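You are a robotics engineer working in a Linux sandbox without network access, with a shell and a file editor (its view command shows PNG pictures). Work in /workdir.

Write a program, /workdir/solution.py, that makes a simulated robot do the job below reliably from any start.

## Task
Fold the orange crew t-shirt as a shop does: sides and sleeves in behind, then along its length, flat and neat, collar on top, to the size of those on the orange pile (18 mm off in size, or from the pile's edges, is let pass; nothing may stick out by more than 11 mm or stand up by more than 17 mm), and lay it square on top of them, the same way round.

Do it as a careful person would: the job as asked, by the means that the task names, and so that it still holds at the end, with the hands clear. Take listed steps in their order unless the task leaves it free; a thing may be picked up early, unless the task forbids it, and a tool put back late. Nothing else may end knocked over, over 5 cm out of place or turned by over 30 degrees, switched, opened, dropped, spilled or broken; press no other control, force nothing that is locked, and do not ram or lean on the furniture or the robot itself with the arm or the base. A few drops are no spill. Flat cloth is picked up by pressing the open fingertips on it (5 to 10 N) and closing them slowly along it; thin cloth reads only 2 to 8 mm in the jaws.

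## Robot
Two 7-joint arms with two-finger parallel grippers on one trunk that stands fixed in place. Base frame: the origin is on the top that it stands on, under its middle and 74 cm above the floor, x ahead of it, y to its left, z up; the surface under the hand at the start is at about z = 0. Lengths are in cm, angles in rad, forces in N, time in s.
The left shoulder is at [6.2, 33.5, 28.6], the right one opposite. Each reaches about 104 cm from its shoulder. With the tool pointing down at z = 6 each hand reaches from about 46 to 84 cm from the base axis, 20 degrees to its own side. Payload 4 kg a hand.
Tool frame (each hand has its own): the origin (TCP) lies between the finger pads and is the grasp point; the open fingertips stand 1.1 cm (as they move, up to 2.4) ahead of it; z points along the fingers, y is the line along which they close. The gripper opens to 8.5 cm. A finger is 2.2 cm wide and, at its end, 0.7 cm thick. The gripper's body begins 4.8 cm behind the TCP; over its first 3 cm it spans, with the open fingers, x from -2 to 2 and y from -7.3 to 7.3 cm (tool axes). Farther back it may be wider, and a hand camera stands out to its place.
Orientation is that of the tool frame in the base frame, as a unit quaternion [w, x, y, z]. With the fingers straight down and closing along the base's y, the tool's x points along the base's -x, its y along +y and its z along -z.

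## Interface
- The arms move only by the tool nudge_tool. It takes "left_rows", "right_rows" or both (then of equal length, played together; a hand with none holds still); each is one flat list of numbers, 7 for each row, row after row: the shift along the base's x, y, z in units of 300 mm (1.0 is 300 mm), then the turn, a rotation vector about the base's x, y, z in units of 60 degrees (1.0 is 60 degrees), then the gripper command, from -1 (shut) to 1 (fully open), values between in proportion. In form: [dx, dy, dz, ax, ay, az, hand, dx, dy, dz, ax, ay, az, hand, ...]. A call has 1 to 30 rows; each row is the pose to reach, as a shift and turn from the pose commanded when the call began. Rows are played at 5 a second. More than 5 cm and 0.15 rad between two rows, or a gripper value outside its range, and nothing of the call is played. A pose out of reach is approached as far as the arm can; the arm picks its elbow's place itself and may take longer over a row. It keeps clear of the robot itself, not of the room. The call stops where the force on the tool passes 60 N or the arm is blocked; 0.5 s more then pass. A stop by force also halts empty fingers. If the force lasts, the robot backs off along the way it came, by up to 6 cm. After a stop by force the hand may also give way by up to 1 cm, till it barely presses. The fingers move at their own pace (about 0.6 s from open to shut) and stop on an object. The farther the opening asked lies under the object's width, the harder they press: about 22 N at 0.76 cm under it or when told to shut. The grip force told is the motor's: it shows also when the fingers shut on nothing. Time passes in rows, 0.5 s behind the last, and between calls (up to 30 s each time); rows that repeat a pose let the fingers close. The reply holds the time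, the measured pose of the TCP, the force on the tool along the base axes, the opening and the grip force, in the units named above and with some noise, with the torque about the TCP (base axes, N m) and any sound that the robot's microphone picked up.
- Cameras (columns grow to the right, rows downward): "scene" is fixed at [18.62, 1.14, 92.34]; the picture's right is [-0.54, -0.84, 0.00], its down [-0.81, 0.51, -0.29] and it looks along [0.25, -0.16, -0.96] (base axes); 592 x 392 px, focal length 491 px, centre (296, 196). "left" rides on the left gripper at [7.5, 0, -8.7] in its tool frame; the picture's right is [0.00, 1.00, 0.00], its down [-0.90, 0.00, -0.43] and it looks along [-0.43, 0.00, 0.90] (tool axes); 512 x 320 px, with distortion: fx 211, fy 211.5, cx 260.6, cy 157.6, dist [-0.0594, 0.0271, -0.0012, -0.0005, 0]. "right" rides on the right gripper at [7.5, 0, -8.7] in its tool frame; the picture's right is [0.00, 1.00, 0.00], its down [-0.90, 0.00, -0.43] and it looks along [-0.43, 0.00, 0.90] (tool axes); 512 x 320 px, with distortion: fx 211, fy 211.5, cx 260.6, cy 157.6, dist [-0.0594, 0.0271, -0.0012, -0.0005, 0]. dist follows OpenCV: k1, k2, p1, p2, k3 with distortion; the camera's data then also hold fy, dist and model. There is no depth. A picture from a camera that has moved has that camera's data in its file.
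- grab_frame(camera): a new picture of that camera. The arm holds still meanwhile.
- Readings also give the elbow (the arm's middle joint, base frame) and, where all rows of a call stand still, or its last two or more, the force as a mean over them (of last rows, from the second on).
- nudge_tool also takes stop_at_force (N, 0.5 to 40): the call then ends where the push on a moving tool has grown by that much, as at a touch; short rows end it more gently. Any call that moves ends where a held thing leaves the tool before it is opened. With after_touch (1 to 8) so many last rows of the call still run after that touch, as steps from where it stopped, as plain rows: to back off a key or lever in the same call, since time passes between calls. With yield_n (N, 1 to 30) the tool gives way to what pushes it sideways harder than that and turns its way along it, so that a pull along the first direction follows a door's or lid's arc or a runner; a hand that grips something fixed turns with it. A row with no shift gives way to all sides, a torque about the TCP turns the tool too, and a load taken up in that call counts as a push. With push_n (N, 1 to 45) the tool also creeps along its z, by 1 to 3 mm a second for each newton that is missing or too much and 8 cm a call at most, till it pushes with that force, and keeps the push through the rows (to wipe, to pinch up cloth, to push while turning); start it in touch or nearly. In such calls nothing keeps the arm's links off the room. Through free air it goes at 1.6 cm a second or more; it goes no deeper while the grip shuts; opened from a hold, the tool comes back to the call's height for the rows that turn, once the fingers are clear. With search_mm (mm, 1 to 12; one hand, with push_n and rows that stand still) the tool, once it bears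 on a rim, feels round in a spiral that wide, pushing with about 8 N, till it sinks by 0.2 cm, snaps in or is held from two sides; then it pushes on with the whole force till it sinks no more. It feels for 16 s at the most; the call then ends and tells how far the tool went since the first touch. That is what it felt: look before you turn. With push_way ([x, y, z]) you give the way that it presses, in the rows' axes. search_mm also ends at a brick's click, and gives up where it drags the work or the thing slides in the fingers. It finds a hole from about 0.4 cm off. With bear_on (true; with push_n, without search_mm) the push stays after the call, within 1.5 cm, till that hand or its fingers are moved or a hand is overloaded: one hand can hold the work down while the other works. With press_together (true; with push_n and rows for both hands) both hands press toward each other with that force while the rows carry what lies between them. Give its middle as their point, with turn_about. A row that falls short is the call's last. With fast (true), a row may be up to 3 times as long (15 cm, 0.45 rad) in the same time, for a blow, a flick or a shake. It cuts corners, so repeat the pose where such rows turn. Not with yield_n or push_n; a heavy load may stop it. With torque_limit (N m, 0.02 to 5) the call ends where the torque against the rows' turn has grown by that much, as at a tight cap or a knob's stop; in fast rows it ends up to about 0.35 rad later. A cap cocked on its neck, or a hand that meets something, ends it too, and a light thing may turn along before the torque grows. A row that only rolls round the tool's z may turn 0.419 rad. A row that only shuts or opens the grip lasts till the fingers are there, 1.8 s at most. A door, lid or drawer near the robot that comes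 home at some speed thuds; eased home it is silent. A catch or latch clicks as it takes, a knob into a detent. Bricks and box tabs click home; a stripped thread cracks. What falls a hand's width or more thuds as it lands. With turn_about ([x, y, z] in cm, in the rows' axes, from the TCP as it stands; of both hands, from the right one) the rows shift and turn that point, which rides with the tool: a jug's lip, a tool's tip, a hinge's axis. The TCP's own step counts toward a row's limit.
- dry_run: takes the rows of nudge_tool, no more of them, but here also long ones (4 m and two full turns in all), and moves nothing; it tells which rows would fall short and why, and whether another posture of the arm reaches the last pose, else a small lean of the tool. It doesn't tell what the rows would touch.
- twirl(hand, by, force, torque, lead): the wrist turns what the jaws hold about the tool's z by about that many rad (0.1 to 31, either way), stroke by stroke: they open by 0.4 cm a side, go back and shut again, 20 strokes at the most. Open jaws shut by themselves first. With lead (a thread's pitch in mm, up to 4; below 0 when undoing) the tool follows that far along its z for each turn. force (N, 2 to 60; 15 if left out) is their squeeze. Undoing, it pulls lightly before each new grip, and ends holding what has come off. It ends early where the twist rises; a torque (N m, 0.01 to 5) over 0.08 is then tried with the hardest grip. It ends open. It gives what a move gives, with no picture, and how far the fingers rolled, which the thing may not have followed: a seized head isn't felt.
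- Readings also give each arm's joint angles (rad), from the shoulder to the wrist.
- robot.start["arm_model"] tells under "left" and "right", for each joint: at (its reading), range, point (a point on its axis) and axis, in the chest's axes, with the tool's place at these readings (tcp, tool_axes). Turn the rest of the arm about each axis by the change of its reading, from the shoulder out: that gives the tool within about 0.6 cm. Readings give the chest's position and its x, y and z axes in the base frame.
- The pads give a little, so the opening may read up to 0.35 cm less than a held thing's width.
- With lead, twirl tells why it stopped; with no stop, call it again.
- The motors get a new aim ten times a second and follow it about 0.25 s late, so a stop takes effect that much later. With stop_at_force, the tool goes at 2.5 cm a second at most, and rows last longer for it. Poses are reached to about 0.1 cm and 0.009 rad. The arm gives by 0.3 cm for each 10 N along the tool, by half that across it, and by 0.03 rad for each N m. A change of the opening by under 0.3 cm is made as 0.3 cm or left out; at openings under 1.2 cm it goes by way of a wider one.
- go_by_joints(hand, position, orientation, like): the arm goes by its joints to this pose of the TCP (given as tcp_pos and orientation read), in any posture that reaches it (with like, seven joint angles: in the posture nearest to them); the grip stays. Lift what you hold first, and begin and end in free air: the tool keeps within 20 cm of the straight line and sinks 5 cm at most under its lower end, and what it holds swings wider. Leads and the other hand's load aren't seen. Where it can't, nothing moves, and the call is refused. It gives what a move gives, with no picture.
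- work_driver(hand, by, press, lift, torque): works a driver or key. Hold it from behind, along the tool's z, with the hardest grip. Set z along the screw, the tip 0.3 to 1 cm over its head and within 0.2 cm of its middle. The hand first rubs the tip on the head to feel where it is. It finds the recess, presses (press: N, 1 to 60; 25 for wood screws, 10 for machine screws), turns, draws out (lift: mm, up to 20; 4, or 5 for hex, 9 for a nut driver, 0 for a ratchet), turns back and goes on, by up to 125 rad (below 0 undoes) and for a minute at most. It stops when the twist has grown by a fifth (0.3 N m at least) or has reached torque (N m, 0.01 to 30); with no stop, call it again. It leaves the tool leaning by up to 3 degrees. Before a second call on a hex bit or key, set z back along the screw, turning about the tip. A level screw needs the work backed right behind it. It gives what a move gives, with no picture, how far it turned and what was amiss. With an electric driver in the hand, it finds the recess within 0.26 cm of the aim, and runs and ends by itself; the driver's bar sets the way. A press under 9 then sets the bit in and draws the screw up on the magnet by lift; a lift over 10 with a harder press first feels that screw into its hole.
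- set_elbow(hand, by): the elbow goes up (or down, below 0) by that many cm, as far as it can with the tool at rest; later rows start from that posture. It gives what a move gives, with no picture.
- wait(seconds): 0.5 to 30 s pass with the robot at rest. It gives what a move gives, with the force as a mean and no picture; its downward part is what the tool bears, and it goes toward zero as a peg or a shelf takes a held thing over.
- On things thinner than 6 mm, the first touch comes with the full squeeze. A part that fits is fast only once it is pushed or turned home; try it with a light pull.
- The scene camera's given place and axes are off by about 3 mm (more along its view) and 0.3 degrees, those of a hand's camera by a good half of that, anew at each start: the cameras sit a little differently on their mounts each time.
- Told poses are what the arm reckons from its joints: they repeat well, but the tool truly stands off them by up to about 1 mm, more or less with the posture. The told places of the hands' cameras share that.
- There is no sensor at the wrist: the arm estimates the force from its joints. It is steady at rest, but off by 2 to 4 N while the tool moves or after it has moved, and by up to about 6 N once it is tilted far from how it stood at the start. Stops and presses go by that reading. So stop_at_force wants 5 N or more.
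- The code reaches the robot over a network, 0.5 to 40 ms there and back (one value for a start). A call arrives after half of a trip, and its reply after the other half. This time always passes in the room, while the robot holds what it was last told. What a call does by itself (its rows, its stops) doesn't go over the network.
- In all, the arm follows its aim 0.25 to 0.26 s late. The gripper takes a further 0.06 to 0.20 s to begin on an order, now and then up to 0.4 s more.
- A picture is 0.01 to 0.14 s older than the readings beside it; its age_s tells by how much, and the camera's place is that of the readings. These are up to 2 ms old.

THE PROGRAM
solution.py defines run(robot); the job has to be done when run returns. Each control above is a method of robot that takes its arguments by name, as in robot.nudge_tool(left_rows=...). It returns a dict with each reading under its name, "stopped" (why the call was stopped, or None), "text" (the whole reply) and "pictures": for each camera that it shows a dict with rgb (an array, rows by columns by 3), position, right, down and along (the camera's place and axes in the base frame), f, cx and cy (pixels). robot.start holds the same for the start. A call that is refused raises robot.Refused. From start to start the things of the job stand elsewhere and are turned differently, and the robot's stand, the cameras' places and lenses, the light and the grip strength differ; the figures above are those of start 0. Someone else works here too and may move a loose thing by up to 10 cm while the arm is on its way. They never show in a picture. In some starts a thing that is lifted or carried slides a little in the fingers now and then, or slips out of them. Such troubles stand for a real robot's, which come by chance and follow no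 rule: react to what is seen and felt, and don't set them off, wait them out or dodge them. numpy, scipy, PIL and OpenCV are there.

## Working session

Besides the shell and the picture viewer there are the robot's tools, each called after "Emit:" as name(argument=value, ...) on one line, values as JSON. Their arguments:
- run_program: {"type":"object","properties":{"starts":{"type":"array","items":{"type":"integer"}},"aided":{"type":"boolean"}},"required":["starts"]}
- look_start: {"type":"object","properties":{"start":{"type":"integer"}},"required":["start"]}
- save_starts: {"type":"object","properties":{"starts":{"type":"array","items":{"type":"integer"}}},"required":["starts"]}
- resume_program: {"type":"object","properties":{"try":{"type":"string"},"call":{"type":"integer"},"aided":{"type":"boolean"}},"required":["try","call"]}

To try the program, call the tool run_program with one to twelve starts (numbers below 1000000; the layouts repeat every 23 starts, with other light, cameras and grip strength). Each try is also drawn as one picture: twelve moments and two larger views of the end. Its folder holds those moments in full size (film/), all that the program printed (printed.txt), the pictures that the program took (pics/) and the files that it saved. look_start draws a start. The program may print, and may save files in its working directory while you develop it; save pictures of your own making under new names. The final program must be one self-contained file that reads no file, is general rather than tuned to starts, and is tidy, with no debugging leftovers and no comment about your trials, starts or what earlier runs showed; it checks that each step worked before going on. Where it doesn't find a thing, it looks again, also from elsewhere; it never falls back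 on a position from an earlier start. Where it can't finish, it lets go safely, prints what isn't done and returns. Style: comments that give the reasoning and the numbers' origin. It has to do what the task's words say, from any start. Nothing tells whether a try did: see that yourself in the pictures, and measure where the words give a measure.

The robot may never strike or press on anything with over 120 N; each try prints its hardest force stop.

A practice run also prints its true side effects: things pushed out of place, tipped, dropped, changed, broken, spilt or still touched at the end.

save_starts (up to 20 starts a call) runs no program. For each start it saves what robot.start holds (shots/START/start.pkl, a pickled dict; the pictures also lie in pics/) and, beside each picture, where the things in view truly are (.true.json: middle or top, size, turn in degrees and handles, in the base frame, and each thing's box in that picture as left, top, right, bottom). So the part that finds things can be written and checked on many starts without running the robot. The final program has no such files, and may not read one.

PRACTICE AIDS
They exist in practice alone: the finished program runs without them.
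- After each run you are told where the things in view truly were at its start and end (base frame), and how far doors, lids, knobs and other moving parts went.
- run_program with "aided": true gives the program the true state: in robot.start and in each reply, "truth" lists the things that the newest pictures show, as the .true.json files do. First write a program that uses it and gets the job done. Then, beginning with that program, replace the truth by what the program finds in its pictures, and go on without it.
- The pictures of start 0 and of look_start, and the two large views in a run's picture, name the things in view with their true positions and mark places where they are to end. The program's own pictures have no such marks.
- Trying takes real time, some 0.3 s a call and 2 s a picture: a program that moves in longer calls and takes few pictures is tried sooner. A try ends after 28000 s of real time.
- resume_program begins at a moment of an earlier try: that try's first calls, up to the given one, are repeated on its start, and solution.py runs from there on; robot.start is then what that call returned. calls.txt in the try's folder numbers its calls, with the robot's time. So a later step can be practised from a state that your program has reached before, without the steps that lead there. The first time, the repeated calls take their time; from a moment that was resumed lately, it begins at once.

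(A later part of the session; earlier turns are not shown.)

```bash
cd /workdir; sed -n 230,460p src/f_hands.py
```

```text
        rig.begin(plan)
        for h, hold in holds.items():
            if hold.bite:
                self.check_edge(h, hold, leeway)
        down = {h: tips_at(at(hold.spots(plan.notes[h][0])[0], hold.support), rig.aim[h][1], hold.opening)
                for h, hold in holds.items()}
        rig.move({h: (down[h] + UP * 4, None, holds[h].opening) for h in holds} | {"rows": 3},
                 {h: (down[h] + UP * 1.2,) for h in holds}, {h: (down[h] + UP * 0.15,) for h in holds} | {"rows": 2})
        # The arm gives by 0.4 cm for 10 N: where it stands now is the cloth's level, and
        # 0.25 cm under that presses with 6 N. The tips grow longer as they close.
        rig.move({h: (tips_at(at(hold.spots(plan.notes[h][0])[1], hold.support + rig.pose(h)[0][2] - down[h][2] - 0.3),
                              rig.aim[h][1], 0.0), None, 0.0) for h, hold in holds.items()} | {"rows": 5})
        self.check_grip(holds)

    def check_grip(self, hands):
        if any(self.rig.opening(h) < 0.12 for h in hands):      # cloth reads 0.2 cm or more
            raise Trouble("the fingers hold no cloth")

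    def stretch(self, span):
        """Draw the hands apart until the cloth between them is taut, as is expected
        at about `span`: beyond that its pull grows by 1 to 2 N for each cm."""
        rig, slack = self.rig, np.inf
        way = unit(rig.aim["left"][0] - rig.aim["right"][0])
        while (apart := norm(rig.aim["left"][0] - rig.aim["right"][0])) < span + 7:
            step = 0.6 if apart > span - 4 else 1.2
            rig.move({h: (rig.aim[h][0] + way * side * step,) for h, side in zip(HANDS, (1, -1))})
            pull = (rig.force("right") - rig.force("left")) @ way / 2
            slack = min(slack, pull, 1.0)
            if pull > max(slack, -1.0) + 2.5:
                break
        self.check_grip(HANDS)
        return norm(rig.aim["left"][0] - rig.aim["right"][0])

    def let_go(self, legs):
        """Open a little while drawing off along the first leg, which leaves the cloth
        lying flat; open fully on the way up."""
        rig = self.rig
        first, *rest = legs
        rig.withdraw({h: (rig.aim[h][0] + (p - rig.aim[h][0]) * 0.25, None, 4.0) for h, (p, r) in first.items()} | {"rows": 3},
                     first, *({h: (*pose, OPEN) for h, pose in leg.items()} for leg in rest))

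    # Choosing places

    def home(self):
        """The roomiest place that both hands reach."""
        xy = self.bench.grid.xy[60:110, 60:140].reshape(-1, 2)
        price = short(self.bench.room(xy), 25) / 10 + sum(self.rig.reach(h, xy) for h in HANDS)
        return xy[(price + np.abs(xy[:, 1]) / 50).argmin()]

    def pinch_price(self, frames, *holds):
        """A rough price for taking holds (one or two) that are given in frames."""
        rig, prices, spots = self.rig, [], [frames.world(hold.spots(0)[1]) for hold in holds]
        for hands in itertools.permutations(HANDS, len(holds)):
            price = rig.tangle(dict(zip(hands, spots))) if len(holds) == 2 else 0.0
            for h, hold, spot in zip(hands, holds, spots):
                price = price + np.min([rig.reach(h, spot, frames.way(left_of(hold.closing(swing)))) + abs(swing) / 150
                                        for swing in hold.swings], 0)
            prices.append(price)
        # Cloth seldom lies just as planned, so 3 cm of room are asked round the fingers.
        return np.min(prices, 0) + sum((short(self.bench.room(frames.world(hold.fingers(0))).min(-1), 3.0) / 2.5) ** 2
                                       for hold in holds)

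    # Laying

    def plan_lay(self, holds, kind, extra=0.0):
        """The hands, the frame and the plan for a lay; `extra` is added to its frames' prices."""
        rig, frames, span, count = self.rig, kind.frames, kind.span, len(kind.own)
        start = np.array([hold.point for hold in holds])
        middle = start.mean(0)
        turn = wrap(bearing(frames.first) - bearing(start[0] - start[-1])) if span else np.zeros(count)
        # On the way to the first stop the cloth hangs under the hands and must pass the columns.
        there = frames.origin + frames.second * np.array([stops[0][0] for stops in kind.paths])[kind.path, None]
        extra = extra + turn_price(turn)
        for f in (0.25, 0.5, 0.75):
            line = heading(bearing(start[0] - start[-1]) + f * turn)[:, None] * np.linspace(-0.5, 0.5, 5)[:, None] * span
            extra = extra + short(self.bench.fence((middle + (there - middle) * f)[:, None] + line).min(1), 6.0) / 6
        options, totals, traits = [], [], []
        for hands, price in kind.prices.items():
            pinches = {h: self.pinch_ways(h, hold) for h, hold in zip(hands, holds)}
            pinches = {h: list({way[2]: way for _, way, _, _ in rig.trial(h, ways)}.values()) for h, ways in pinches.items()}
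            plan = rig.rehearse(pinches)
            if plan:
                options.append((hands, pinches))
                totals.append(price + extra + plan.cost / 2)
                traits.append(np.c_[frames.origin / 7, frames.first * 3, frames.second, np.full(count, len(options))])
        if not options:
            raise Trouble("the arms do not reach the holds")

        def build(index):
            (hands, pinches), i = options[index // count], index % count
            frame, built = frames[i], {}
            (b, z, _), *rest = kind.paths[kind.path[i]]
            # The fingers trail at the end, so that what they hold lies down forward.
            rest += [(-4, rest[-1][1] + 1.5, rest[-1][2]), (-4, 14, rest[-1][2] / 2)]
            for h, hold, a in zip(hands, holds, kind.offsets):
                # Until it is stretched the cloth keeps the slack that it had.
                near = np.sign(a) * (norm(hold.spots(0)[1] - middle) - 0.7)
                between = (middle + frame.world((0, b))) / 2 + turned(unit(hold.point - middle), turn[i] / 2) * abs(near)
                stops = [(at(hold.spots(0)[1], 10), 0, 0), (at(between, 0.7 * z), turn[i] / 2, 0), (at(frame.world((near, b)), z), turn[i], 0)]
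                stops += [(at(frame.world((a, place)), height * (1 + kind.slant * np.sign(a))), turn[i], frame.second * trail)
                          for place, height, trail in rest]
                if not span:        # a single hand turns along with its arm
                    out = rig.arms[h].outward
                    stops = [(p, wrap(bearing(out(p)) - bearing(out(hold.point))), 0) for p, _, _ in stops]
                built[h] = self.carry_ways(h, hold, stops, frame.second if span else None, pinches[h])
            return built

        index, plan = rig.choose(np.concatenate(totals), build, np.concatenate(traits))
        frame = frames[index % count]
        self.note("lay", options[index // count][0], frame.origin, round(bearing(frame.first)), round(bearing(-frame.second)), kind.paths[kind.path[index % count]][0][0], round(plan.cost, 2), np.concatenate(totals)[index], kind.own[index % count], plan)
        plan.holds, plan.frame, plan.kind = dict(zip(options[index // count][0], holds)), frame, kind
        return plan

    def lay(self, plan):
        """Lift the shirt by a plan's holds and lay it."""
        rig, span = self.rig, plan.kind.span
        self.pinch(plan)
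        try:
            rig.move(plan.leg(2), plan.leg(3), plan.leg(4))
            self.check_grip(plan.holds)
            wider = at(plan.frame.first) * (self.stretch(span) - 1.2 - span) / 2 if span else 0.0
            legs = [{h: (plan.poses[h][k][0] + wider * sign, plan.poses[h][k][1]) for h, sign in zip(plan.holds, (1, -1))}
                    for k in range(5, len(plan))]
            rig.move(*legs[:-2])
            self.check_grip(plan.holds)
            self.let_go(legs[-2:])
        except Trouble:
            plan.kind.blame(plan.frame)
            raise

    def plan_carry(self, holds, paths, way=None):
        """The plan for carrying holds through their stops."""
        orders = list(itertools.permutations(HANDS, len(holds)))
        i, plan = self.rig.choose([0.0, 0.0], lambda i: {
            h: self.carry_ways(h, hold, stops, way) for h, hold, stops in zip(orders[i], holds, paths)})
        plan.holds = dict(zip(orders[i], holds))
        return plan

    # Sliding

    def slide_room(self, xy):
        """The least room round an outline that is slid; it may hang 3 cm over the top's edge."""
        bench = self.bench
        return np.min([bench.clear(xy), bench.pile.distance(xy) - 1, bench.depth(xy) + 4], 0).min(-1)

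    def slide_price(self, starts, goals, pivot, outline):
        """A price for straight slides between frames, and for what the outline would meet."""
        shift, turn = goals.world(pivot) - starts.world(pivot), wrap(bearing(goals.first) - bearing(starts.first))
        rooms = np.array([self.slide_room(starts.moved(pivot, shift * f, turn * f).world(outline)) for f in np.linspace(0, 1, 7)])
        return norm(shift) / 150 + turn_price(1.3 * turn) + short(rooms, np.minimum(rooms[[0, -1]].min(0), 1.0)).sum(0) / 2

    def plan_slide(self, now, spots, outline, goals, prices):
        """The plan for pressing the open fingertips on spots of a folded shirt and sliding
        it over the top into one of some frames. Spots and outline are in its frame."""
        rig, pivot = self.rig, np.mean(spots, 0)
        shift, turn = goals.world(pivot) - now.world(pivot), wrap(bearing(goals.first) - bearing(now.first))
        price = prices + self.slide_price(now, goals, pivot, outline)
        orders, totals = list(itertools.permutations(HANDS, len(spots))), []
        for hands in orders:
            totals.append(price.copy())
            for frames in (now, goals):
                places = {h: frames.world(spot) for h, spot in zip(hands, spots)}
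                totals[-1] += sum(rig.reach(h, xy, limit=30.0) for h, xy in places.items()) / 2
                totals[-1] += rig.tangle(places) / 2 if len(spots) == 2 else 0.0

        def build(index):
            built, i = {}, index % len(price)
            for h, spot in zip(orders[index // len(price)], spots):
                built[h] = []
                for way in [(0, 1), (0, -1), (1, 0), (-1, 0)]:
                    poses = []
                    for f in (0.0, 0.5, 1.0):
                        frame = now.moved(pivot, shift[i] * f, turn[i] * f)
                        p, closing = at(frame.world(spot)), frame.way(way)
                        r = tool_down(closing, rig.arms[h].easy_lean(p + UP * 2, way=left_of(closing), limit=36))
                        poses.append((tips_at(p, r, OPEN), r))
                    lifted = [(p + UP * HOVER, r) for p, r in poses]
                    built[h].append((0.2 * abs(way[0]), lifted[:1] + poses + lifted[-1:], None))
            return built

        traits = np.concatenate([np.c_[shift / 7, turn / 15, np.full(len(turn), k)] for k in range(2)])
        index, plan = rig.choose(np.concatenate(totals), build, traits)
        plan.frame = goals[index % len(price)]
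        self.note("slide", orders[index // len(price)], shift[index % len(price)], turn[index % len(price)], plan.cost, prices[index % len(price)], plan)
        return plan

    def slide(self, plan):
        rig = self.rig
        rig.begin(plan)
        heights = self.press(plan.leg(1), 3.0, 5.0)
        rig.withdraw(*({h: (p + UP * heights[h], r) for h, (p, r) in plan.leg(k).items()} | {"step": 1.3} for k in (2, 3)), plan.leg(4))

    def press(self, poses, clear, force):
        """Lower the fingertips from `clear` over poses until they press with a force.
        Returns how far over the poses they have stayed."""
        rig, heights, unloaded = self.rig, dict.fromkeys(poses, clear), None
        while True:
            rig.withdraw({h: (p + UP * heights[h], r) for h, (p, r) in poses.items()})
            unloaded = unloaded or {h: rig.force(h)[2] for h in poses}
            going = [h for h in poses if rig.force(h)[2] - unloaded[h] < force and heights[h] > -0.2]
            if not going:
                return heights
            for h in going:
                heights[h] -= 0.6 if heights[h] > 1.6 else 0.25

    def make_safe(self):
        """After a step went wrong: put down on the top what is still held, open the
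        hands and raise them."""
        rig = self.rig
        rig.aim = {h: rig.pose(h) for h in HANDS}
        for h in HANDS:
            if rig.grip[h] < OPEN and rig.opening(h) < 0.12:
                rig.play({h: (rig.aim[h][0] + UP * 2, None, OPEN), "rows": 3})
        holding = [h for h in HANDS if rig.opening(h) < 3.0]
        if holding:
            middle = np.mean([rig.aim[h][0] for h in holding], 0)
            if middle[2] > 12:
                shift = self.home() - middle[:2]
                for z in (middle[2], 9.0):
                    rig.play({h: self.carry_pose(h, at(rig.aim[h][0][:2] + shift, z), rig.aim[h][1][:2, 1]) for h in holding})
                    shift = np.zeros(2)
        for h in HANDS:
            p = rig.aim[h][0]
            if rig.opening(h) < OPEN - 0.5:
                rig.play({h: (p + UP * 0.5, None, OPEN), "rows": 4})
            if p[2] < 15:
                rig.play({h: self.carry_pose(h, at(p, 16), rig.aim[h][1][:2, 1])})

    def note(self, *words):
        pass
```

```bash
cd /workdir; cat src/g_job.py
```

```text
# ------------------------------------------------------------------- the job

SWINGS = (0, 35, -35)           # a corner can be pinched from several sides

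# Where the hands hold for the lay by the shirt's side, in the shirt's frame.
SIDE_HANDS = np.array([SLEEVE_TOP - (2.6, 1.1), HEM + (2, -2)])

# What must show beside the pile afterwards: the shoulder, the collar, the print, the hem.
LANDMARKS = np.array([SEAM, NECK, NECK * MIRROR, (28, -6), HEM, (0, 8)])

# Where they hold a shirt whose sides are folded in, to let its far side fall open again.
EDGE_HANDS = np.array([(43.0, HALF_WIDTH - 2), (2.0, HALF_WIDTH - 2)])

# The side folds. The first is along the line that the hands hold; its bend takes up
# cloth, so that line lies a little farther out than the edge that it makes.
FOLD = HALF_WIDTH + 0.4
SHOULDER = np.array([np.interp(FOLD, (NECK[1], SEAM[1]), (NECK[0], SEAM[0])), FOLD])
FOLD_HANDS = np.array([(SHOULDER[0] - 2.2, HALF_WIDTH - 1.4), (1.8, HALF_WIDTH - 1.4)])
TURN_BACK = 20.7                # the fingertips' height at the turn that makes the second
FOLD_SLANT = 0.018              # without it the hem's end comes out 0.8 cm wider than the collar's

# The last fold: where the hands hold, and the prices of its leads (see tuck_stops).
TUCK_GRIP = 6.7
LEADS = {18: 0.0, 7: 0.6, 1: 1.3}

# The pull onto the pile. Leaned by SCOOP degrees, the outer finger reaches the top while the
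# inner one presses on the cloth, and so gets under both halves. It grips PULL_GRIP from the
# middle toward the collar, whose corner would else roll under.
SCOOP, PULL_GRIP = 11, 0.5
PULL_TRAILS = (25, 12, 0, -12, -24)
THICK = 2.05                    # a shirt of the pile
TAIL, BERTH = 18.0, 28.0        # see plan_pull; the berth leaves room for a finger by the pile


def side_folds(begin):
    """The stops (as in Lay) that fold both sides in. Held by the first fold's line, the
    shirt hangs with that side dropped behind it. Its far side is drawn onto the top,
    front down; then the hands turn back and lay the body over it, front up."""
    z, b = TURN_BACK + fingertip(0.0), TURN_BACK - 1
    return [(begin, 42, 0), (b - 10, z + 1.6, 0), (b, z, 0), (b - 4, z - 1.4, 0), (0.4 * b, 0.55 * z, 10), (0.0, 3.6, 20)]


def tuck_travel(lead):
    """How far the hands go in the last fold. As they rise the hem is drawn to 11.5 cm ahead
    of them; they must go 23 cm beyond where it stays, or it is left rolled under."""
    return min(lead, 11) + 11.5 + 23


def tuck_stops(lead):
    """The hands' way in the last fold, as (toward the hem, height, trail). Lifted by its middle
    line just until the hem comes free, and carried on in an arc about the hem, the shirt lies
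    down with the hem's half under the collar's. Lifted higher, the sleeves would swing out. They
    stay in best where the hands go some way, the lead, as they rise; but that takes room."""
    end = tuck_travel(lead)
    return [(0, 6, 0), (lead / 2, 15, 0), (lead, 22, 0), (end - 18, 21, 0), (end - 8, 15, 0), (end - 2, 7, 5),
            (end, 4.2, 15), (end + 4, 5.7, 15), (end + 4, 14, 0)]


def fold_holds():
    """Holds on the first fold's line, at the shoulder and the hem, in the shirt's frame."""
    return [Hold(point, out, 1.8, 4.0, (0, 1), (0, 20, -20))
            for point, out in ((SHOULDER - (0.4, 0), (1, 0)), ((0.0, FOLD), (-1, 0)))]


def ridge_hold(point, support=0.0):
    """A hold anywhere within the cloth."""
    return Hold(point, (1, 0), 0.0, 7.0, (1, 0), (0, 45, 90, 135), support=support)


def mirrored(frames):
    return Frame(frames.origin, frames.first, -frames.second)


class Job(Hands):
    """The steps from the heap to the pile."""

    def __init__(self, robot):
        super().__init__(robot)
        self.last = None                        # the kind of the last lay, if it went well,
        self.ended_in = self.left_at = None     # its frame, and where it left the held points
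        self.tries = []                         # the lays since work was last begun anew
        self.repeated = False                   # whether the last lay had the holds of the one before
        self.misses = []                        # holds with which a lay failed
        self.slides = self.tucks = 0
        self.placed = None                      # the packet and its print's place, once it is on the pile
        self.bite = 4.3                         # of the pinch that draws the packet onto the pile

    # The bench and the pile

    def survey(self):
        """Map the bench and find the pile. Returns where the shirt seems to be."""
        rig, bench = self.rig, self.bench
        spheres = {h: rig.spheres(h)[0] for h in HANDS}
        pictures = [Picture(data, camera, spheres) for camera, data in rig.robot.start["pictures"].items()]
        bench.find_edge(pictures)
        bench.learn(pictures)
        rig.raise_elbows()
        # The middle of the strip that both hands work on, then to its left and right.
        middle = np.array([40.0, 0.0])
        middle -= bench.normal * short(bench.depth(middle), 22)
        for shift in (15, 45, -20):
            place = middle + bench.along * min(shift, rig.walls[1][1] - middle @ bench.along - 25)
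            new = self.pictures_of(place, bench.along, 58, 20)
            bench.find_edge(new)
            pictures += new
            view = TopView(pictures, bench, np.array([35.0, 15.0]), np.array([75.0, 105.0]), 3.0, cell=0.5)
            if self.measure_pile(find_slab(view)[0].centre):
                view = TopView(pictures, bench, np.array([35.0, 15.0]), np.array([75.0, 105.0]), 1.5, bench.pile.box(1.5), 0.5)
                try:
                    return Cloth(view, bench).centre
                except Trouble:
                    return middle
        raise Trouble("the pile was not found")

    def measure_pile(self, near):
        """Look at the pile from close above; at first also from aside, for its height."""
        bench = self.bench
        top = 4.0 if bench.pile is None else bench.pile.top
        for _ in range(2):
            above = self.picture_of(near, 42)
            slab, likeness = find_slab(TopView([above], bench, near, 32, top - 1), near, 15)
            if likeness > 0.7 and norm(slab.centre - near) < 6:
                break
            near = slab.centre
        if likeness < 0.7:
            return False
        if bench.pile is None:
            aside = self.picture_of(slab.centre, 42, offset=-16 * self.rig.arms[above.camera].outward(slab.centre))
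            height, agreement = print_height([above, aside], slab)
            top = height + 0.6 if agreement > 0.8 else top      # the print lies in a slight hollow
        # A folded shirt is widest about 1.7 cm under its top.
        view = TopView([above], bench, slab.centre, 22, top - 1.7)
        slab = fit_slab(view, find_slab(view, slab.centre, 4)[0])
        self.rig.block = bench.pile = Slab(slab.centre, slab.along, slab.size + (0.9, 0), top)     # its ends are rounded
        self.note("pile", slab.centre, bearing(slab.along), slab.size, top, likeness)
        return True

    def see_shirt(self, centre, long_way=None, height=58.0, name=""):
        """Find the whole shirt, looking first at `centre`; None if it is nowhere on the top."""
        bench = self.bench
        long_way = bench.along if long_way is None else long_way
        pictures, cloth = [], None
        elsewhere = iter((35, -35, 70, -70))
        while len(pictures) < 12:
            pictures += self.pictures_of(centre, long_way, height)
            under = TopView(pictures[-2:], bench, bench.pile.centre, 16, bench.pile.top - 1.7, cell=0.5)
            u, v = np.moveaxis(bench.pile.local(under.grid.xy), -1, 0)
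            plain = (bench.pile.distance(under.grid.xy) < -2.5) & ((u < -3) | (np.abs(v) > 7))
            if (plain & under.known & ~under.cloth).sum() * under.grid.cell ** 2 > 15:
                self.measure_pile(bench.pile.centre)        # bare top shows there: it was moved
            try:
                cloth = Cloth(TopView(pictures, bench, centre, 55, 0.5, bench.pile.box(1.5)), bench)
            except Trouble:
                centre = centre + bench.along * next(elsewhere, 0)
                continue
            if (cloth.unseen < 4 and norm(cloth.centre - centre) < 20) or len(pictures) >= 6:
                break
            if len(pictures) >= 4:
                pictures.append(self.rig.picture("scene"))
            centre, long_way = cloth.centre, turned(long_way, 0 if len(pictures) < 4 else 60)
        if cloth:
            self.show(cloth, name)
        return cloth

    def show(self, *what):
        pass

    # Where to work

    def tuck_room(self, strips, lead):
        """A price for the room that the last fold takes. The collar may hang a little over
        the top's edge before it, and the fold itself afterwards."""
        bench, beyond = self.bench, tuck_travel(lead) + 3 - LENGTH / 2
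        uv = along_rim(STRIP - (STRIP[:, :1] == 0) * [beyond, 0], 4.0)
        xy = strips.world(uv)
        depth = bench.depth(xy) + np.interp(uv[:, 0], (-beyond, 10 - beyond, 35, LENGTH), (2, 0, 0, 5))
        return (LEADS[lead] + (short(np.minimum(bench.clear(xy), bench.pile.distance(xy)).min(-1), 3.0) / 2.5) ** 2
                + (short(depth.min(-1), 4.0) / 4) ** 2 + short(bench.fence(xy).min(-1), 0.0) / 10)

    def find_stations(self):
        """Try the last fold on the model at many places; keep those where it can be done."""
        rig, middle = self.rig, np.array([LENGTH / 2, 0.0])
        xy = self.bench.grid.xy[::2, ::2].reshape(-1, 2)
        xy = xy[(np.maximum(*(rig.reach(h, xy) for h in HANDS)) < 3) & (self.bench.room(xy) > HALF_WIDTH)]
        place, turn = (v.ravel() for v in np.meshgrid(range(len(xy)), Lay.TURNS))
        strips = facing(xy[place] - middle[0] * heading(turn), turn)
        efforts = []
        for hands, lead in itertools.product((HANDS, HANDS[::-1]), LEADS):
            efforts.append(self.tuck_room(strips, lead))
            for ahead, z, way in ((0, 2, strips.second), (lead, 22, None), (tuck_travel(lead) + 2, 4, None)):
                places = {h: strips.world(middle + (-ahead, v)) for h, v in zip(hands, (TUCK_GRIP, -TUCK_GRIP))}
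                # So close together, the hands have room only well ahead of the columns.
                efforts[-1] += rig.tangle(places) / 4 + sum(
                    rig.reach(h, spot, way, z) + (short(spot[:, 0], 30.0) / 10) ** 2 for h, spot in places.items()) / 2
        order, traits, found = np.min(efforts, 0), np.c_[xy[place] / 8, strips.first * 3.5], {}
        for _ in range(120):
            i = order.argmin()
            order += 0.5 * (norm(traits - traits[i]) < 1)
            order[i] = np.inf
            if plan := self.plan_tuck(strips[i]):
                found[i] = plan.cost
        if not found:
            raise Trouble("there is no room for the last fold")
        self.stations = strips[list(found)]
        self.station_prices = list(found.values()) + norm(self.stations.world((-6, 0)) - self.bench.pile.centre) / 120
        self.note("stations", len(found), np.sort(self.station_prices)[::8])

    def station_price(self, strips):
        """The price of the last fold for shirts in these frames, with a slide before it."""
        middle = np.array([LENGTH / 2, 0.0])
        shift = norm(strips.world(middle)[:, None] - self.stations.world(middle))
        turn = np.abs(wrap(bearing(strips.first)[:, None] - bearing(self.stations.first)))
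        slide = np.minimum(shift / 8 + turn / 30, 0.5) + shift / 60 + turn_price(1.5 * turn)
        return (self.station_prices / 2 + slide).min(1)

    def plan_lays(self):
        """Price the kinds of lay, the last first: each must leave the shirt where
        the hands can go on with it."""
        rig, bench, home = self.rig, self.bench, self.home()
        self.find_stations()

        def lying(xy):
            return bench.cramp(xy) + (norm(xy.mean(-2) - home) / 45) ** 2

        def folded(frames, _):
            strips = shirt_in(frames, *FOLD_HANDS)
            rim = strips.world(along_rim(STRIP, 8.0))
            return lying(rim) / 2 + (short(bench.room(rim).min(1), 3.5) / 3) ** 2 + self.station_price(strips)

        def opened(frames, shirt, far):
            return (lying(frames.world(spread_over(np.array([(22, -1), (27, far), (-21, far), (-21, -1)]))))
                    + self.pinch_price(shirt, *fold_holds()) + self.fold.onward(mirrored(shirt)) / 2
                    + (short(bench.room(shirt.world([SLEEVE_TOP, HEM])).min(1), 3.5) / 2) ** 2
                    + (short(bench.pile.distance(shirt.world(LANDMARKS)).min(1), 6.0) / 5) ** 2)

        def near_side(frames, stops):
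            return opened(frames, shirt_in(frames, *SIDE_HANDS), stops[1][0])

        def far_side(frames, _):
            return opened(frames, mirrored(shirt_in(frames, *EDGE_HANDS)), 28)

        def halved(frames, stops):
            half, far = DIAGONAL / 2 - 1, min(33, stops[0][0] - 2)
            pairs = [(Hold((0, far - 2), (0, 1), swings=SWINGS), Hold((side * half, 1), (side, 0), swings=SWINGS)) for side in (1, -1)]
            return (lying(frames.world(spread_over(np.array([(half, 0), (14, far), (-14, far), (-half, 0)]))))
                    + sum(np.minimum(self.pinch_price(frames, *pair), 5.0) for pair in pairs) / 2)

        def long(frames, stops):
            far = min(55, stops[0][0] - 2)
            ends = (Hold((0, far), (0, 1), swings=SWINGS), Hold((0, -1), (0, -1), swings=SWINGS))
            onward = [self.diagonal.onward(Frame(frames.origin, frames.second * a, frames.first * b)) for a in (1, -1) for b in (1, -1)]
            return (lying(frames.world(spread_over(np.array([(0, 0), (9, 15), (9, far - 10), (0, far), (-9, far - 10), (-9, 15)]))))
                    + self.pinch_price(frames, *ends) + np.min(onward, 0))

        def draws(path, hang, *options):
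            return [(path(hang, draw), price) for draw, price in options]

        def span(hands):
            return norm(hands[0] - hands[1])

        self.fold = Lay(rig, bench, span(FOLD_HANDS), ((side_folds(-6), 0), (side_folds(-1), 0.3)), folded, FOLD_SLANT)
        self.reopen = Lay(rig, bench, span(EDGE_HANDS), draws(drawn_out, 35, (36, 0), (32, 0.4), (29, 1.0)), far_side)
        self.side = Lay(rig, bench, span(SIDE_HANDS), draws(doubled_under, 43, (33, 0), (28, 0.2), (25, 0.8)), near_side)
        self.diagonal = Lay(rig, bench, DIAGONAL - 5, draws(drawn_out, 34, (40, 0), (34, 0.3), (29, 0.8), (24, 1.6)), halved)
        self.lane = Lay(rig, bench, 0, draws(drawn_out, 57, (64, 0), (57, 0.4), (50, 1.2)), long)

    # Spreading the shirt and folding its sides

    def count(self, kind):
        return sum(plan.kind is kind for plan in self.tries)

    def edge_hold(self, cloth, k, bite=3.0):
        return Hold(cloth.rim[k], cloth.out[k], bite, bite + 2, swings=SWINGS)

    def corner(self, cloth, merit):
        """The rim's point with the most merit, sharp corners preferred. A little chance
        keeps a pinch that has failed from being tried again just so."""
        merit = merit - 12 * cloth.share - 3 * short(self.bench.room(cloth.rim + cloth.out * 2), 1.5) - 30 * ~cloth.true_edge
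        merit -= short(1.5, np.minimum(*(self.rig.reach(h, cloth.rim) for h in HANDS))) * 5
        return (merit - sum(8.0 * (norm(cloth.rim - miss) < 4) for miss in self.misses[-3:])).argmax()

    def flat_sides(self, cloth):
        """For each side of the shirt that lies flat enough for the side folds: the holds,
        the handedness that has it for the +v side, and how far it is off the flat outline."""
        found = []
        for shirt in (cloth.shirt, mirrored(cloth.shirt)) if cloth.shirt else ():
            fits = [cloth.fit_shoulder(shirt), cloth.fit_corner(shirt)]
            holds = [hold.placed(frame) for hold, (frame, _) in zip(fold_holds(), fits)]
            gap, span = max(gap for _, gap in fits), norm(holds[0].point - holds[1].point)
            self.note("ready", round(fits[0][1], 2), round(fits[1][1], 2), round(span, 1), shirt.local(fits[1][0].world(HEM)))
            if gap < 0.7 and span > 40:
                found.append((holds, shirt.handedness(), gap))
        return found

    def plan_fold(self, holds, handedness, gap):
        """The lay that folds both sides in and leaves the print on top."""
        plan = self.plan_lay(holds, self.fold, np.where(self.fold.frames.handedness() == handedness, np.inf, 0.0))
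        plan.cost += 2 * gap
        return plan

    def plan_open(self, cloth, ends, kind):
        """Hung by two points of one side, the shirt falls open. The face that is up now
        stays up where the cloth ends on the same side of the holds."""
        holds = [self.edge_hold(cloth, k) for k in ends]
        same = kind.frames.handedness() == np.sign(left_of(holds[0].point - holds[1].point) @ (cloth.centre - holds[1].point))
        # A first lay by the side is often followed by a second, which can turn the shirt over.
        return self.plan_lay(holds, kind, np.where(same == (cloth.print_area > 8), 0.0, 20.0 if self.count(self.side) else 4.0))

    def plan_reopen(self, cloth):
        """The lay that opens side folds which have come out badly, or None."""
        strip, length, sides = cloth.strip()
        if not (44 < length < 52 and 16 < np.median(sides[:, 1] - sides[:, 0]) < 26 and cloth.print_area > 20):
            return None
        ends = [[cloth.nearest(strip.world((u, side * HALF_WIDTH))) for u in (SHOULDER[0], 0)] for side in (1, -1)]
        return cheapest(attempt(self.plan_open, cloth, pair, self.reopen) for pair in ends)

    def same_holds(self, points):
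        """Whether two points are those by which the last lay had the shirt's side."""
        return self.last is self.side and (norm(np.array(points)[:, None] - self.left_at).min(1) < 6).all()

    def side_choices(self, cloth, misplaced):
        """Pairs of the rim's points that may be the ends of a side, the likeliest first. After
        a lay by both hands the shirt is nearly flat, so a poorer likeness will do."""
        flat = self.last not in (None, self.lane) or cloth.area > 950
        choices = [choice for choice in cloth.flanks() if choice[0] < (3.2 if flat else 2.2)]
        if flat:
            choices += [(3.2 + unlike, ends) for unlike, ends in cloth.corner_pairs()]
        # The same holds give the same lay; that is of use only to move the shirt or turn it over.
        if self.last is self.side and (misplaced or (cloth.print_area < 8 and not self.repeated)):
            return sorted(choices + [(3.0, tuple(cloth.nearest(xy) for xy in self.left_at))])
        return sorted(choice for choice in choices if not self.same_holds(cloth.rim[list(choice[1])]))

    def plan_side(self, cloth, misplaced):
        """The best lay by the shirt's side, or None."""
        best = None
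        for unlike, ends in self.side_choices(cloth, misplaced)[:4]:
            self.note("choice", round(unlike, 1), cloth.rim[list(ends)])
            if best and best.cost < 3 * unlike + 2:
                break
            if plan := attempt(self.plan_open, cloth, ends, self.side):
                plan.cost += 3 * unlike
                best = cheapest([best, plan])
        return best

    def next_lay(self, cloth):
        """The plan that takes a shirt which is not yet folded farthest on. One that several
        lays have not put right is tangled, and is begun anew."""
        flat = self.flat_sides(cloth)
        plan = cheapest(attempt(self.plan_fold, *side) for side in flat)
        if flat and not plan and self.last:     # it lies well, but out of the arms' reach
            self.last.blame(self.ended_in)
        if not plan and self.last in (self.fold, None) and self.count(self.reopen) < 3:
            plan = self.plan_reopen(cloth)
        if not plan and self.count(self.side) < 4:
            plan = self.plan_side(cloth, bool(flat))
        # Hung by one point, the shirt's lowest point is a corner; laid out long, that is its
        # far end. Hung by that one, the far end is the opposite corner, 53 to 58 cm away.
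        far = self.corner(cloth, norm(cloth.rim - self.left_at[0]) if self.last is self.lane else 0.3 * norm(cloth.rim - cloth.centre))
        near = self.corner(cloth, norm(cloth.rim - cloth.rim[far]))
        self.note("length", norm(cloth.rim[far] - cloth.rim[near]))
        enough = 53 - 1.5 * short(2, self.count(self.lane))
        if not plan and self.last is self.lane and norm(cloth.rim[far] - cloth.rim[near]) > enough:
            plan = attempt(self.plan_lay, [self.edge_hold(cloth, k) for k in (far, near)], self.diagonal)
        # Where that goes round in a circle, a hold half way between those two breaks it.
        if self.last is self.lane and self.count(self.lane) % 5 == 4:
            far = self.corner(cloth, norm(cloth.rim[:, None] - cloth.rim[[far, near]]).min(1))
        for k in (far, near, *cloth.corners):
            plan = plan or attempt(self.plan_lay, [self.edge_hold(cloth, k, 3.0 if self.last is self.lane else 4.0)], self.lane)
        middle = cloth.view.grid.xy.reshape(-1, 2)[np.minimum(cloth.depth, self.bench.room(cloth.view.grid.xy) - 4).argmax()]
        return plan or self.plan_lay([ridge_hold(middle)], self.lane)

    def do_lay(self, plan):
        """Returns where to look for the shirt afterwards: its middle and its long way."""
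        kind, frame = plan.kind, plan.frame
        points = [hold.point for hold in plan.holds.values()]
        self.repeated = kind is self.side and self.same_holds(points)
        self.last, self.misses = None, self.misses + points
        self.lay(plan)
        del self.misses[-len(points):]
        # The corners lie down 2 cm outside the places where the hands let go.
        self.last, self.left_at = kind, frame.world(np.c_[kind.offsets * 1.1, -2 + 0 * kind.offsets])
        self.ended_in, self.slides = frame, 0
        if kind is self.lane and self.count(kind) < len(self.tries):
            # The same lays would end the same way again.
            for tried in self.tries:
                tried.kind.blame(tried.frame, 0.3)
            self.tries = []
        self.tries.append(plan)
        if kind is self.lane:
            return frame.world((0, 27)), frame.second
        return frame.world((0, 10 if kind is self.fold else 15)), frame.first

    # Folding along the length

    def plan_tuck(self, strip, length=LENGTH):
        """The plan for the last fold, or None. The hands lean apart to pass each other."""
        middle, best = length / 2 + 0.8, None       # so that the collar ends on the hem, not beyond it
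        holds = [Hold((middle, side * TUCK_GRIP), (1, 0), 0.0, 7.0, (1, 0), splays=[(0, -lean * side) for lean in (-8, 4, 16, 26)])
                 for side in (1, -1)]
        for lead in sorted(LEADS, key=lambda lead: self.tuck_room(strip, lead)):
            room = self.tuck_room(strip, lead)
            if room + 0.5 > (best.cost if best else 9.0):
                break
            paths = [[(at(strip.world(hold.point - (ahead, 0)), z), 0, strip.first * trail) for ahead, z, trail in tuck_stops(lead)]
                     for hold in holds]
            plan = attempt(self.plan_carry, [hold.placed(strip) for hold in holds], paths)
            if plan:
                plan.cost += room + sum((1 + poses[k][1][2, 2]) for poses in plan.poses.values() for k in (4, 8))
                plan.frame, plan.kind = Frame(strip.world((middle - tuck_travel(lead) + 7, 0)), -strip.first, -strip.second), lead
                best = cheapest([best, plan])
        return best

    def as_strip(self, cloth):
        """The frame and length of a shirt whose sides are folded in well, else None.
        A flap that is too narrow, as where the print is off the middle, would fall open."""
        if cloth.shirt is None:
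            return None
        strip, length, sides = cloth.strip()
        widths, off = sides[:, 1] - sides[:, 0], strip.local(cloth.shirt.world([(LENGTH - 7, 0), (LENGTH / 2, 0)]))[:, 1]
        self.note("strip", round(length, 1), widths[::5], off, sides.mean(1)[::10])
        wanted = self.bench.pile.size[1] - 1.8        # the last fold spreads it by that much
        allowed = (0.85 + 0.25 * self.count(self.reopen), 2.0)
        if (abs(length - LENGTH) < 2.2 and (np.abs(off) < allowed).all() and abs(np.median(widths) - wanted) < 1.5
                and widths.max() < wanted + 2.4 and widths[:38].min() > wanted - 2.2):
            return strip, length
        return None

    def fold_length(self, strip, length):
        """Fold along the length, or first slide the shirt to where that can be done. Returns
        where to look next, or None if neither is possible."""
        tuck, slide = self.plan_tuck(strip, length), None
        self.note("stay", tuck and tuck.cost, self.station_prices.min())
        if self.slides < 4 and (not tuck or tuck.cost > self.station_prices.min() + 0.7 + self.slides / 2):
            if self.slides:         # it has been slid here, so this place is worse than it seemed
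                self.station_prices += (norm(self.stations.world(STRIP) - strip.world(STRIP)).max(1) < 8) * 0.7
            slide = attempt(self.plan_slide, strip, np.array([(37, 0), (11, 0)]), along_rim(STRIP, 8.0), self.stations, self.station_prices)
        plan = cheapest([tuck, slide])
        if plan is None:
            return None
        self.last = None
        if plan is slide:
            self.slides += 1
            self.slide(plan)
            return plan.frame.world((LENGTH / 2, 0)), plan.frame.first
        self.note("tuck", list(plan.holds), strip.origin, round(bearing(strip.first)), plan.kind, plan.cost, plan)
        self.slides, self.tucks = 0, self.tucks + 1
        self.pinch(plan)
        self.rig.move(*(plan.leg(k) for k in range(2, len(plan) - 2)))
        self.check_grip(plan.holds)
        self.let_go([plan.leg(-2), plan.leg(-1)])
        return plan.frame.origin, plan.frame.first
```

```bash
cd /workdir; cat src/h_pile.py; cat dev/exp25.py; cat dev/full.py; cat dev/mk.sh; cat dev/setup.py
```

```text
    # Onto the pile. Often only one hand reaches it, and from one hand the folded shirt cannot
    # hang without falling open. So it is slid to a berth beside the pile and drawn up from there.

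    def see_folded(self, centre, base):
        """A folded shirt that lies on the height `base`: its view, the frame of its print,
        and how well that matches. Its outline is 1.5 cm, its print 2.3 cm over the base."""
        picture = self.picture_of(centre, 42)
        views = [TopView([picture], self.bench, centre, 30, base + z, None if base else self.bench.pile.box(1.5)) for z in (1.5, 2.3)]
        if not views[0].cloth.any() or not views[1].cloth.any():
            raise Trouble("the folded shirt is not in sight")
        return views[0], *find_print(views[1], norm(views[1].grid.xy - centre) < 18)

    def see_packet(self, centre):
        """The folded shirt on the top: its slab, and its print's place in that; None if
        it is not neat or not of the pile's size."""
        for _ in range(2):
            view, marks, match = self.see_folded(centre, 0.0)
            cloth = Cloth(view, self.bench)
            if norm(cloth.centre - centre) < 5 and match > 0.85:
                break
            centre = cloth.centre
        packet = fit_slab(view, Slab(cloth.centre, marks.first, SLAB_SIZE, 2.3))
        off, out = np.abs(packet.size - self.bench.pile.size).max(), packet.distance(cloth.rim).max()
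        self.show(cloth, "packet", [packet.corners()])
        self.note("packet", packet.centre, round(bearing(packet.first)), packet.size, round(out, 1), round(match, 2), packet.local(marks.origin), round(wrap(bearing(marks.first) - bearing(packet.first)), 1), round(cloth.area / packet.size.prod(), 2))
        if match < 0.85 or off > self.leeway() or out > 1.0 or cloth.area < 0.85 * packet.size.prod():
            return None
        return packet, packet.local(marks.origin)

    def close_pictures(self, slab):
        """Six pictures of a folded shirt from 27 cm over it, with one hand that does not
        turn between them, so that the error of its camera's mount drops out."""
        rig = self.rig

        def ways(i):
            found = []
            for price, [(p, r)], _ in view_ways(rig.arms[HANDS[i]], slab.centre, slab.top + 27):
                across = unit(r[:2, 1])
                shifts = [a * across + b * left_of(across) for a, b in ((-8, -5), (0, -5), (8, -5), (8, 5), (0, 5), (-8, 5))]
                found.append((price, [(p + at(shift), r) for shift in shifts], None))
            return {HANDS[i]: found}

        i, plan = rig.choose([0.2 * rig.reach(h, slab.centre) for h in HANDS], ways)
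        rig.begin(plan)
        pictures = []
        for k in range(len(plan)):
            if k:
                rig.withdraw(plan.leg(k))
            pictures.append(rig.picture(HANDS[i]))
        return pictures

    def leeway(self):
        """Of the 1.8 cm that the task lets pass, a part is kept back for errors of measure."""
        return min(1.4 + 0.1 * self.tucks, 1.8)

    def plan_pull(self, packet):
        """The plan for drawing the packet onto the pile by the middle of its nearer side.
        It follows the hand like a cart with its axle TAIL behind, so that axle is led along
        a smooth curve. The plan's `bend` sums up how much that curve turns."""
        pile = self.bench.pile
        side = np.sign((pile.centre - packet.centre) @ pile.second)
        out, end = side * packet.second, side * pile.second
        hold = Hold(packet.world((-PULL_GRIP, side * packet.size[1] / 2)), out, self.bite, self.bite + 2.5)
        goal = pile.world(packet.local(hold.spots(0)[1]))
        first, last = hold.spots(0)[1] - TAIL * out, goal - TAIL * end
        length = norm(last - first)
        a, b = (wrap(bearing(last - first) - bearing(way)) for way in (out, end))
        curve = interpolate.CubicHermiteSpline((0, 1), (first, last), (out * length, end * length))

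        # Stops as (share of the curve, cm ahead of it, height). 6.6 cm over the pile the drooping
        # corners just clear its edge; held higher, the packet curls.
        stops = [(0.02, 0, 4)] + [(f, -f, pile.top + 6.6) for f in np.linspace(0.08, 1, 6)] + [(1, 0, pile.top + 1)]

        def ways(i):
            """The edge lies down best from fingers that trail; a wall or the arm's reach may forbid it."""
            found = []
            for trail, aside, flip in itertools.product(PULL_TRAILS, (0, 17, -17, 34, -34), (1, -1)):
                r = tool_down(out * flip, left_of(out) * aside - out * SCOOP)
                p = tips_at(at(hold.spots(0)[0]), r, hold.opening)
                poses = [(p + UP * HOVER, r), (p, r)]
                for f, ahead, z in stops:
                    way = unit(curve(f, 1))
                    r = tool_down(way * flip, left_of(way) * aside - way * np.interp(f, (0, 0.08), (SCOOP, trail)))
                    poses.append((tips_at(at(curve(f) + (TAIL + ahead) * way, z), r, 0.0), r))
                # Only the outer finger moves as they open; any drag on the upper half would ruck it.
                p = poses[-1][0] + 2.3 * flip * r[:, 1] + 0.3 * r[:, 2]
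                poses += [(p, r), (p + at(1.7 * end, 5.6), r), (p + at(0.7 * end, 11), r)]
                found.append(((25 - trail) / 50 + abs(aside) / 100, poses, (0, flip)))
            return {HANDS[i]: found}

        with self.rig.on_pile():
            i, plan = self.rig.choose([0.0, 0.0], ways)
        plan.holds = {HANDS[i]: hold}
        plan.side, plan.bend = side, abs(a) + abs(b) + abs(a + b) + 4 * short(3.5, abs(length - BERTH - 1.5))
        return plan

    def berth(self, size):
        """The best place from which to draw the packet onto the pile, and the bend of that pull."""
        pile = self.bench.pile
        side, turn = (v.ravel() for v in np.meshgrid((1, -1), np.arange(-40, 41, 5)))
        end, axle = bearing(pile.first) + 90 * side, TAIL + self.bite - size[1] / 2
        centre = pile.centre - axle * heading(end) - BERTH * heading(end - turn / 2) + axle * heading(end - turn)
        berths = facing(centre, bearing(pile.first) - turn)
        outline = along_rim(Slab((0, 0), heading(0), size, 0).corners(), 4.0)
        price = (turn / 20) ** 2 + short(self.slide_room(berths.world(outline)), 2.0) + norm(centre - self.home()) / 20
        for i in np.argsort(price)[:12]:
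            try:
                return berths[i], self.plan_pull(Slab(centre[i], berths.first[i], size, 0)).bend
            except Trouble:
                continue
        raise Trouble("no hand reaches the pile")

    def slide_toward(self, packet, berth):
        """Slide the packet to the berth, or to a place on the way. Returns where it is then."""
        bench, pivot = self.bench, np.zeros(2)
        outline = along_rim(packet.local(packet.corners()), 4.0)
        xy = bench.grid.xy[::3, ::3].reshape(-1, 2)
        xy = np.r_[[berth.origin, packet.centre], xy[(bench.room(xy) > 9) & (norm(xy - packet.centre) < 70)]]
        place, share = (v.ravel() for v in np.meshgrid(range(len(xy)), (1, 0.75, 0.5, 0.25, 0)))
        left = (1 - share) * wrap(bearing(berth.first) - bearing(packet.first))
        goals = facing(xy[place], bearing(berth.first) - left)
        prices = (self.slide_price(goals, berth, pivot, outline) + norm(goals.origin - berth.origin) / 25 + np.abs(left) / 45
                  + short(self.slide_room(goals.world(outline)), min(self.slide_room(berth.world(outline)), 2.0)))
        stays = (norm(goals.origin - packet.centre) < 6) & (np.abs(wrap(bearing(goals.first) - bearing(packet.first))) < 15)
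        prices[1:] += 0.5 + 3 * stays[1:]
        plan = self.plan_slide(packet, pivot[None], outline, goals, prices)
        self.slide(plan)
        return plan.frame.origin

    def pull(self, plan):
        rig, (hand,) = self.rig, plan.holds
        self.pinch(plan, leeway=1.5)
        if rig.opening(hand) < 0.42:        # both halves read 0.55 cm or more, the upper one alone 0.3
            self.bite = min(self.bite + 0.6, 5.8)
            raise Trouble("only the upper half was pinched")
        rig.move(*(plan.leg(k) | {"step": 3.0} for k in range(2, len(plan) - 3)))
        self.check_grip(plan.holds)
        rig.withdraw({hand: (*plan.leg(-3)[hand], 5.0), "rows": 4}, plan.leg(-2), {hand: (*plan.leg(-1)[hand], OPEN)})

    def stroke(self, strokes, opening=3.0):
        """Strokes over the shirt on the pile, each from, to (in the pile's frame) and height."""
        rig, pile = self.rig, self.bench.pile
        stops = [stop for a, b, z in strokes for stop in ((a, 5.5), (a, z), (b, z), (b, 5.5))]

        def ways(i):
            arm, found = rig.arms[HANDS[i]], []
            for closing in heading(bearing(arm.outward(pile.centre)) + np.array([90, -90, 50, -50, 130, -130])):
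                poses = []
                for uv, z in [(stops[0][0], 11), *stops, (stops[-1][0], 11)]:
                    xy = pile.world(uv)
                    r = tool_down(closing, arm.easy_lean(at(xy, pile.top + 6), way=left_of(closing), limit=44))
                    poses.append((tips_at(at(xy, pile.top + z), r, opening), r))
                found.append((np.mean([1 + r[2, 2] for _, r in poses]) * 3, poses, None))
            return {HANDS[i]: found}

        with rig.on_pile():
            i, plan = rig.choose([rig.reach(h, pile.centre) for h in HANDS], ways)
        rig.begin(plan)
        legs = [{HANDS[i]: (*plan.leg(k)[HANDS[i]], opening), "rows": 2 if k % 4 in (2, 3) else 1} for k in range(1, len(plan))]
        for k in range(0, len(legs) - 1, 4):
            if rig.play(*legs[k:k + 4]):
                rig.withdraw(legs[k + 3])
        rig.withdraw(legs[-1], {HANDS[i]: (None, None, OPEN), "rows": 3})

    def pat_down(self):
        """Pat the humps of the shirt on the pile until it is flat or gets no flatter.
        Returns its height map and by how much its highest place stands up."""
        pile = self.bench.pile
        slab, limit = Slab(pile.centre, pile.first, pile.size, pile.top + THICK), pile.size / 2 - 1
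        for rounds_left in range(4, -1, -1):
            relief = Relief(self.close_pictures(slab), self.bench, slab)
            humps = relief.humps(slab.top + 0.9)
            # The map rounds off a peak by 0.3 cm.
            stands_up = humps[0][1] + 0.3 - slab.top if humps else 0.0
            self.note("humps", round(stands_up, 2), [(uv.round().tolist(), round(float(z), 1)) for uv, z in humps[:6]], self.rig.robot.truth.get("shirt", {}).get("top_z"))
            if stands_up < 1.45 or not rounds_left:
                return relief, stands_up
            self.stroke([(np.clip(uv, -limit, limit),) * 2 + (0.2,) for uv, _ in humps[:6]])

    def lies_well(self, packet, print_place):
        """Whether the shirt lies flat and square on the pile. Where it stands out over the pile
        its outline shows that, where it falls short its height. At the collar's end it is too
        thin for that; there the print tells."""
        pile = self.bench.pile
        relief, stands_up = self.pat_down()
        view, marks, match = self.see_folded(pile.centre, pile.top)
        rim = pile.local(view.grid.outline(view.grid.piece(view.grid.morph(view.cloth, cv2.MORPH_OPEN, 0.5), pile.centre)))
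        over = np.abs(rim).max(0) - pile.size / 2
        under = pile.size[[0, 1, 1]] / 2 - relief.edges(pile.top + 1.0)
        shift, turn = pile.local(marks.origin) - print_place, wrap(bearing(marks.first) - bearing(pile.first))
        self.show_top(view, "onpile", [pile.corners()])
        self.note("onpile", np.r_[-rim.min(0), rim.max(0)] - np.tile(pile.size / 2, 2), "under", under, "print", pile.local(marks.origin), shift, round(turn, 1), round(match, 2), round(stands_up, 2))
        return (match > 0.85 and abs(turn) < 10 and stands_up < self.leeway() + 0.2
                and max(*over, *under, shift[0] + (pile.size[0] - packet.size[0]) / 2) < self.leeway() + 0.2)

    def show_top(self, *what):
        pass

    def lift_off(self):
        """Take the shirt off the pile again. Returns where to look for it."""
        pile = self.bench.pile
        with self.rig.on_pile():
            plan = self.plan_lay([ridge_hold(pile.world((-5, 0)), pile.top)], self.lane)
        return self.do_lay(plan)

    def pile_is_bare(self):
        """Whether the print on top of the pile is that of its own top shirt, going by its height."""
        pile = self.bench.pile
        above = self.picture_of(pile.centre, 42)
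        aside = self.picture_of(pile.centre, 42, offset=-16 * self.rig.arms[above.camera].outward(pile.centre))
        height, agreement = print_height([above, aside], pile)
        return agreement > 0.8 and height < pile.top + 0.3

    def stack(self, centre):
        """Bring the folded shirt onto the pile. Returns False if it is not fit for that."""
        checked = False
        for _ in range(10):
            found = self.see_packet(centre)
            if found is None:
                break
            packet = found[0]
            if not checked and norm(packet.centre - self.bench.pile.centre) < BERTH + 8:
                checked = self.measure_pile(self.bench.pile.centre)
            berth, bend = self.berth(packet.size)
            plan = attempt(self.plan_pull, packet)
            self.note("berth", berth.origin, round(bearing(berth.first)), round(bend), plan and round(plan.bend))
            if plan and plan.bend < bend + 14:
                self.note("pull", plan.cost, plan)
                self.dev_relief(packet)
                self.pull(plan)
                self.placed = found
                # The corner that led has lagged by about 2 cm: brush it out lightly (pressed,
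                # the cloth is 0.7 cm thick).
                self.stroke([((7, 6.2 * plan.side), (8.3, 7.6 * plan.side), 0.8)])
                return True
            centre = self.slide_toward(packet, berth)
            self.look = centre, None
        return False

    # The whole

    def step(self):
        """Look at the shirt and take it a step on. Returns whether the job is done."""
        if self.placed is not None:
            placed, self.placed = self.placed, None
            if self.lies_well(*placed):
                return True
            self.look, self.name = self.lift_off(), "lane"
        cloth = self.see_shirt(*self.look, name=self.name)
        if cloth is None:
            if self.pile_is_bare():
                raise Lost("the shirt is nowhere on the top")
            self.look, self.name = self.lift_off(), "lane"
            return False
        self.look = cloth.centre, None
        if cloth.shirt and cloth.area < 700:        # a packet covers 530 cm2, a strip 950
            self.last = None
            if self.stack(cloth.centre):
                return False
            cloth = self.see_shirt(*self.look, name="badpacket") or cloth
        strip = self.as_strip(cloth)
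        look = strip and self.fold_length(*strip)
        self.look = look or self.do_lay(self.next_lay(cloth))
        self.name = {None: "strip" if self.slides else "tucked", self.lane: "lane", self.diagonal: "diag", self.side: "side", self.fold: "strip", self.reopen: "reopen"}[self.last]
        return False

    def do(self, steps=70):
        self.look, self.name = (self.survey(), None), "heap"
        self.plan_lays()
        while steps > 0 or self.placed is not None:
            steps -= 1
            try:
                if self.step():
                    return
            except Trouble as why:
                self.note("Trouble", why)
                self.make_safe()
                self.name = "unknown"
        raise Trouble("the shirt would not come out neat enough")
def push(j,pushes,opening=6.5):
    rig,pile=j.rig,j.bench.pile
    def ways(i):
        arm,found=rig.arms[HANDS[i]],[]
        for flip in (1,-1):
            poses=[]
            for uv,out in pushes:
                uv,out=np.array(uv,float),np.array(out,float)
                for d,z in ((4.5,7),(4.5,-1.8),(1.7,-1.5),(1.5,0.2),(-1.2,0.25),(2.5,1.0),(2.5,7)):
                    xy=pile.world(uv+out*d); o=pile.way(out)
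                    r=tool_down(left_of(o)*flip,arm.easy_lean(at(xy,pile.top+2),-o*8,o,30))
                    poses.append((tips_at(at(xy,pile.top+z),r,opening),r))
            found.append((0.,poses,None))
        return {HANDS[i]:found}
    with rig.on_pile(): i,plan=rig.choose([rig.reach(h,pile.centre) for h in HANDS],ways)
    rig.begin(plan)
    for k in range(0,len(plan),7):
        rig.withdraw(*({HANDS[i]:(*plan.leg(k+m)[HANDS[i]],opening),'rows':2} for m in range(7)))
    rig.withdraw({HANDS[i]:(None,None,OPEN),'rows':3})
def look(j):
    pile=j.bench.pile; slab=Slab(pile.centre,pile.first,pile.size,pile.top+THICK); pics=j.close_pictures(slab)
    j.show_top(TopView(pics,j.bench,pile.centre,22,pile.top+.5),'onpile',[pile.corners()])
def body(robot):
    j=resumed(robot); j.rig.block=j.bench.pile=Slab((60.2,53.4),heading(-53.65),(24.6,21.5),4.2)
    look(j); push(j,[((-5.8,-10.75),(0,-1)),((5.8,-10.75),(0,-1)),((0,-10.75),(0,-1))]); look(j)
def body(robot):
    j=Job(robot)
    try: j.do(int(open('/workdir/dev/steps.txt').read())); log('RESULT done')
    except (Trouble,Lost) as w: log('RESULT not done',w)
    robot.wait(seconds=.5)
#!/bin/bash
# mk.sh exp.py : build a development solution.py
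cd /workdir
cat src/[a-y]_*.py dev/dbg.py dev/dbg2.py > solution.py
for f in "$@"; do cat dev/$f >> solution.py; done
cat >> solution.py <<'X'

def run(robot):
    spy=Spy(robot)
    try: body(spy)
    except Exception: log(traceback.format_exc())
    finally: spy.save()
X
python3 -c "import ast;ast.parse(open('solution.py').read())"
def resumed(robot):
    import sys; sys.path.insert(0,'/workdir/dev'); from sim import LAY
    j=Job(robot); g,b=j.rig,j.bench; a,d,end,px,py,pa,hx,hy=LAY[start_no()%23]; b.normal=heading(a); b.along=left_of(b.normal); b.offset=d
    g.walls=[(-b.normal,80-d),(b.along,end),(-b.along,70)]; taken=np.zeros(b.grid.shape,bool)
    for n,o in g.walls: taken|=b.grid.xy@n>o
    for f in (*b.columns,(0,0)): taken|=norm(b.grid.xy-f)<6
    b.clearance=b.grid.depth(~taken); b.pile=Slab((px,py),heading(pa),(24.1,21.5),4.1); b.learn=lambda p:None
    g.grip={h:g.opening(h) if g.opening(h)>1 else 0. for h in HANDS}
    return j
def corners(j): return np.array(j.rig.robot.truth['shirt']['own_corners'])[:,:2]
```

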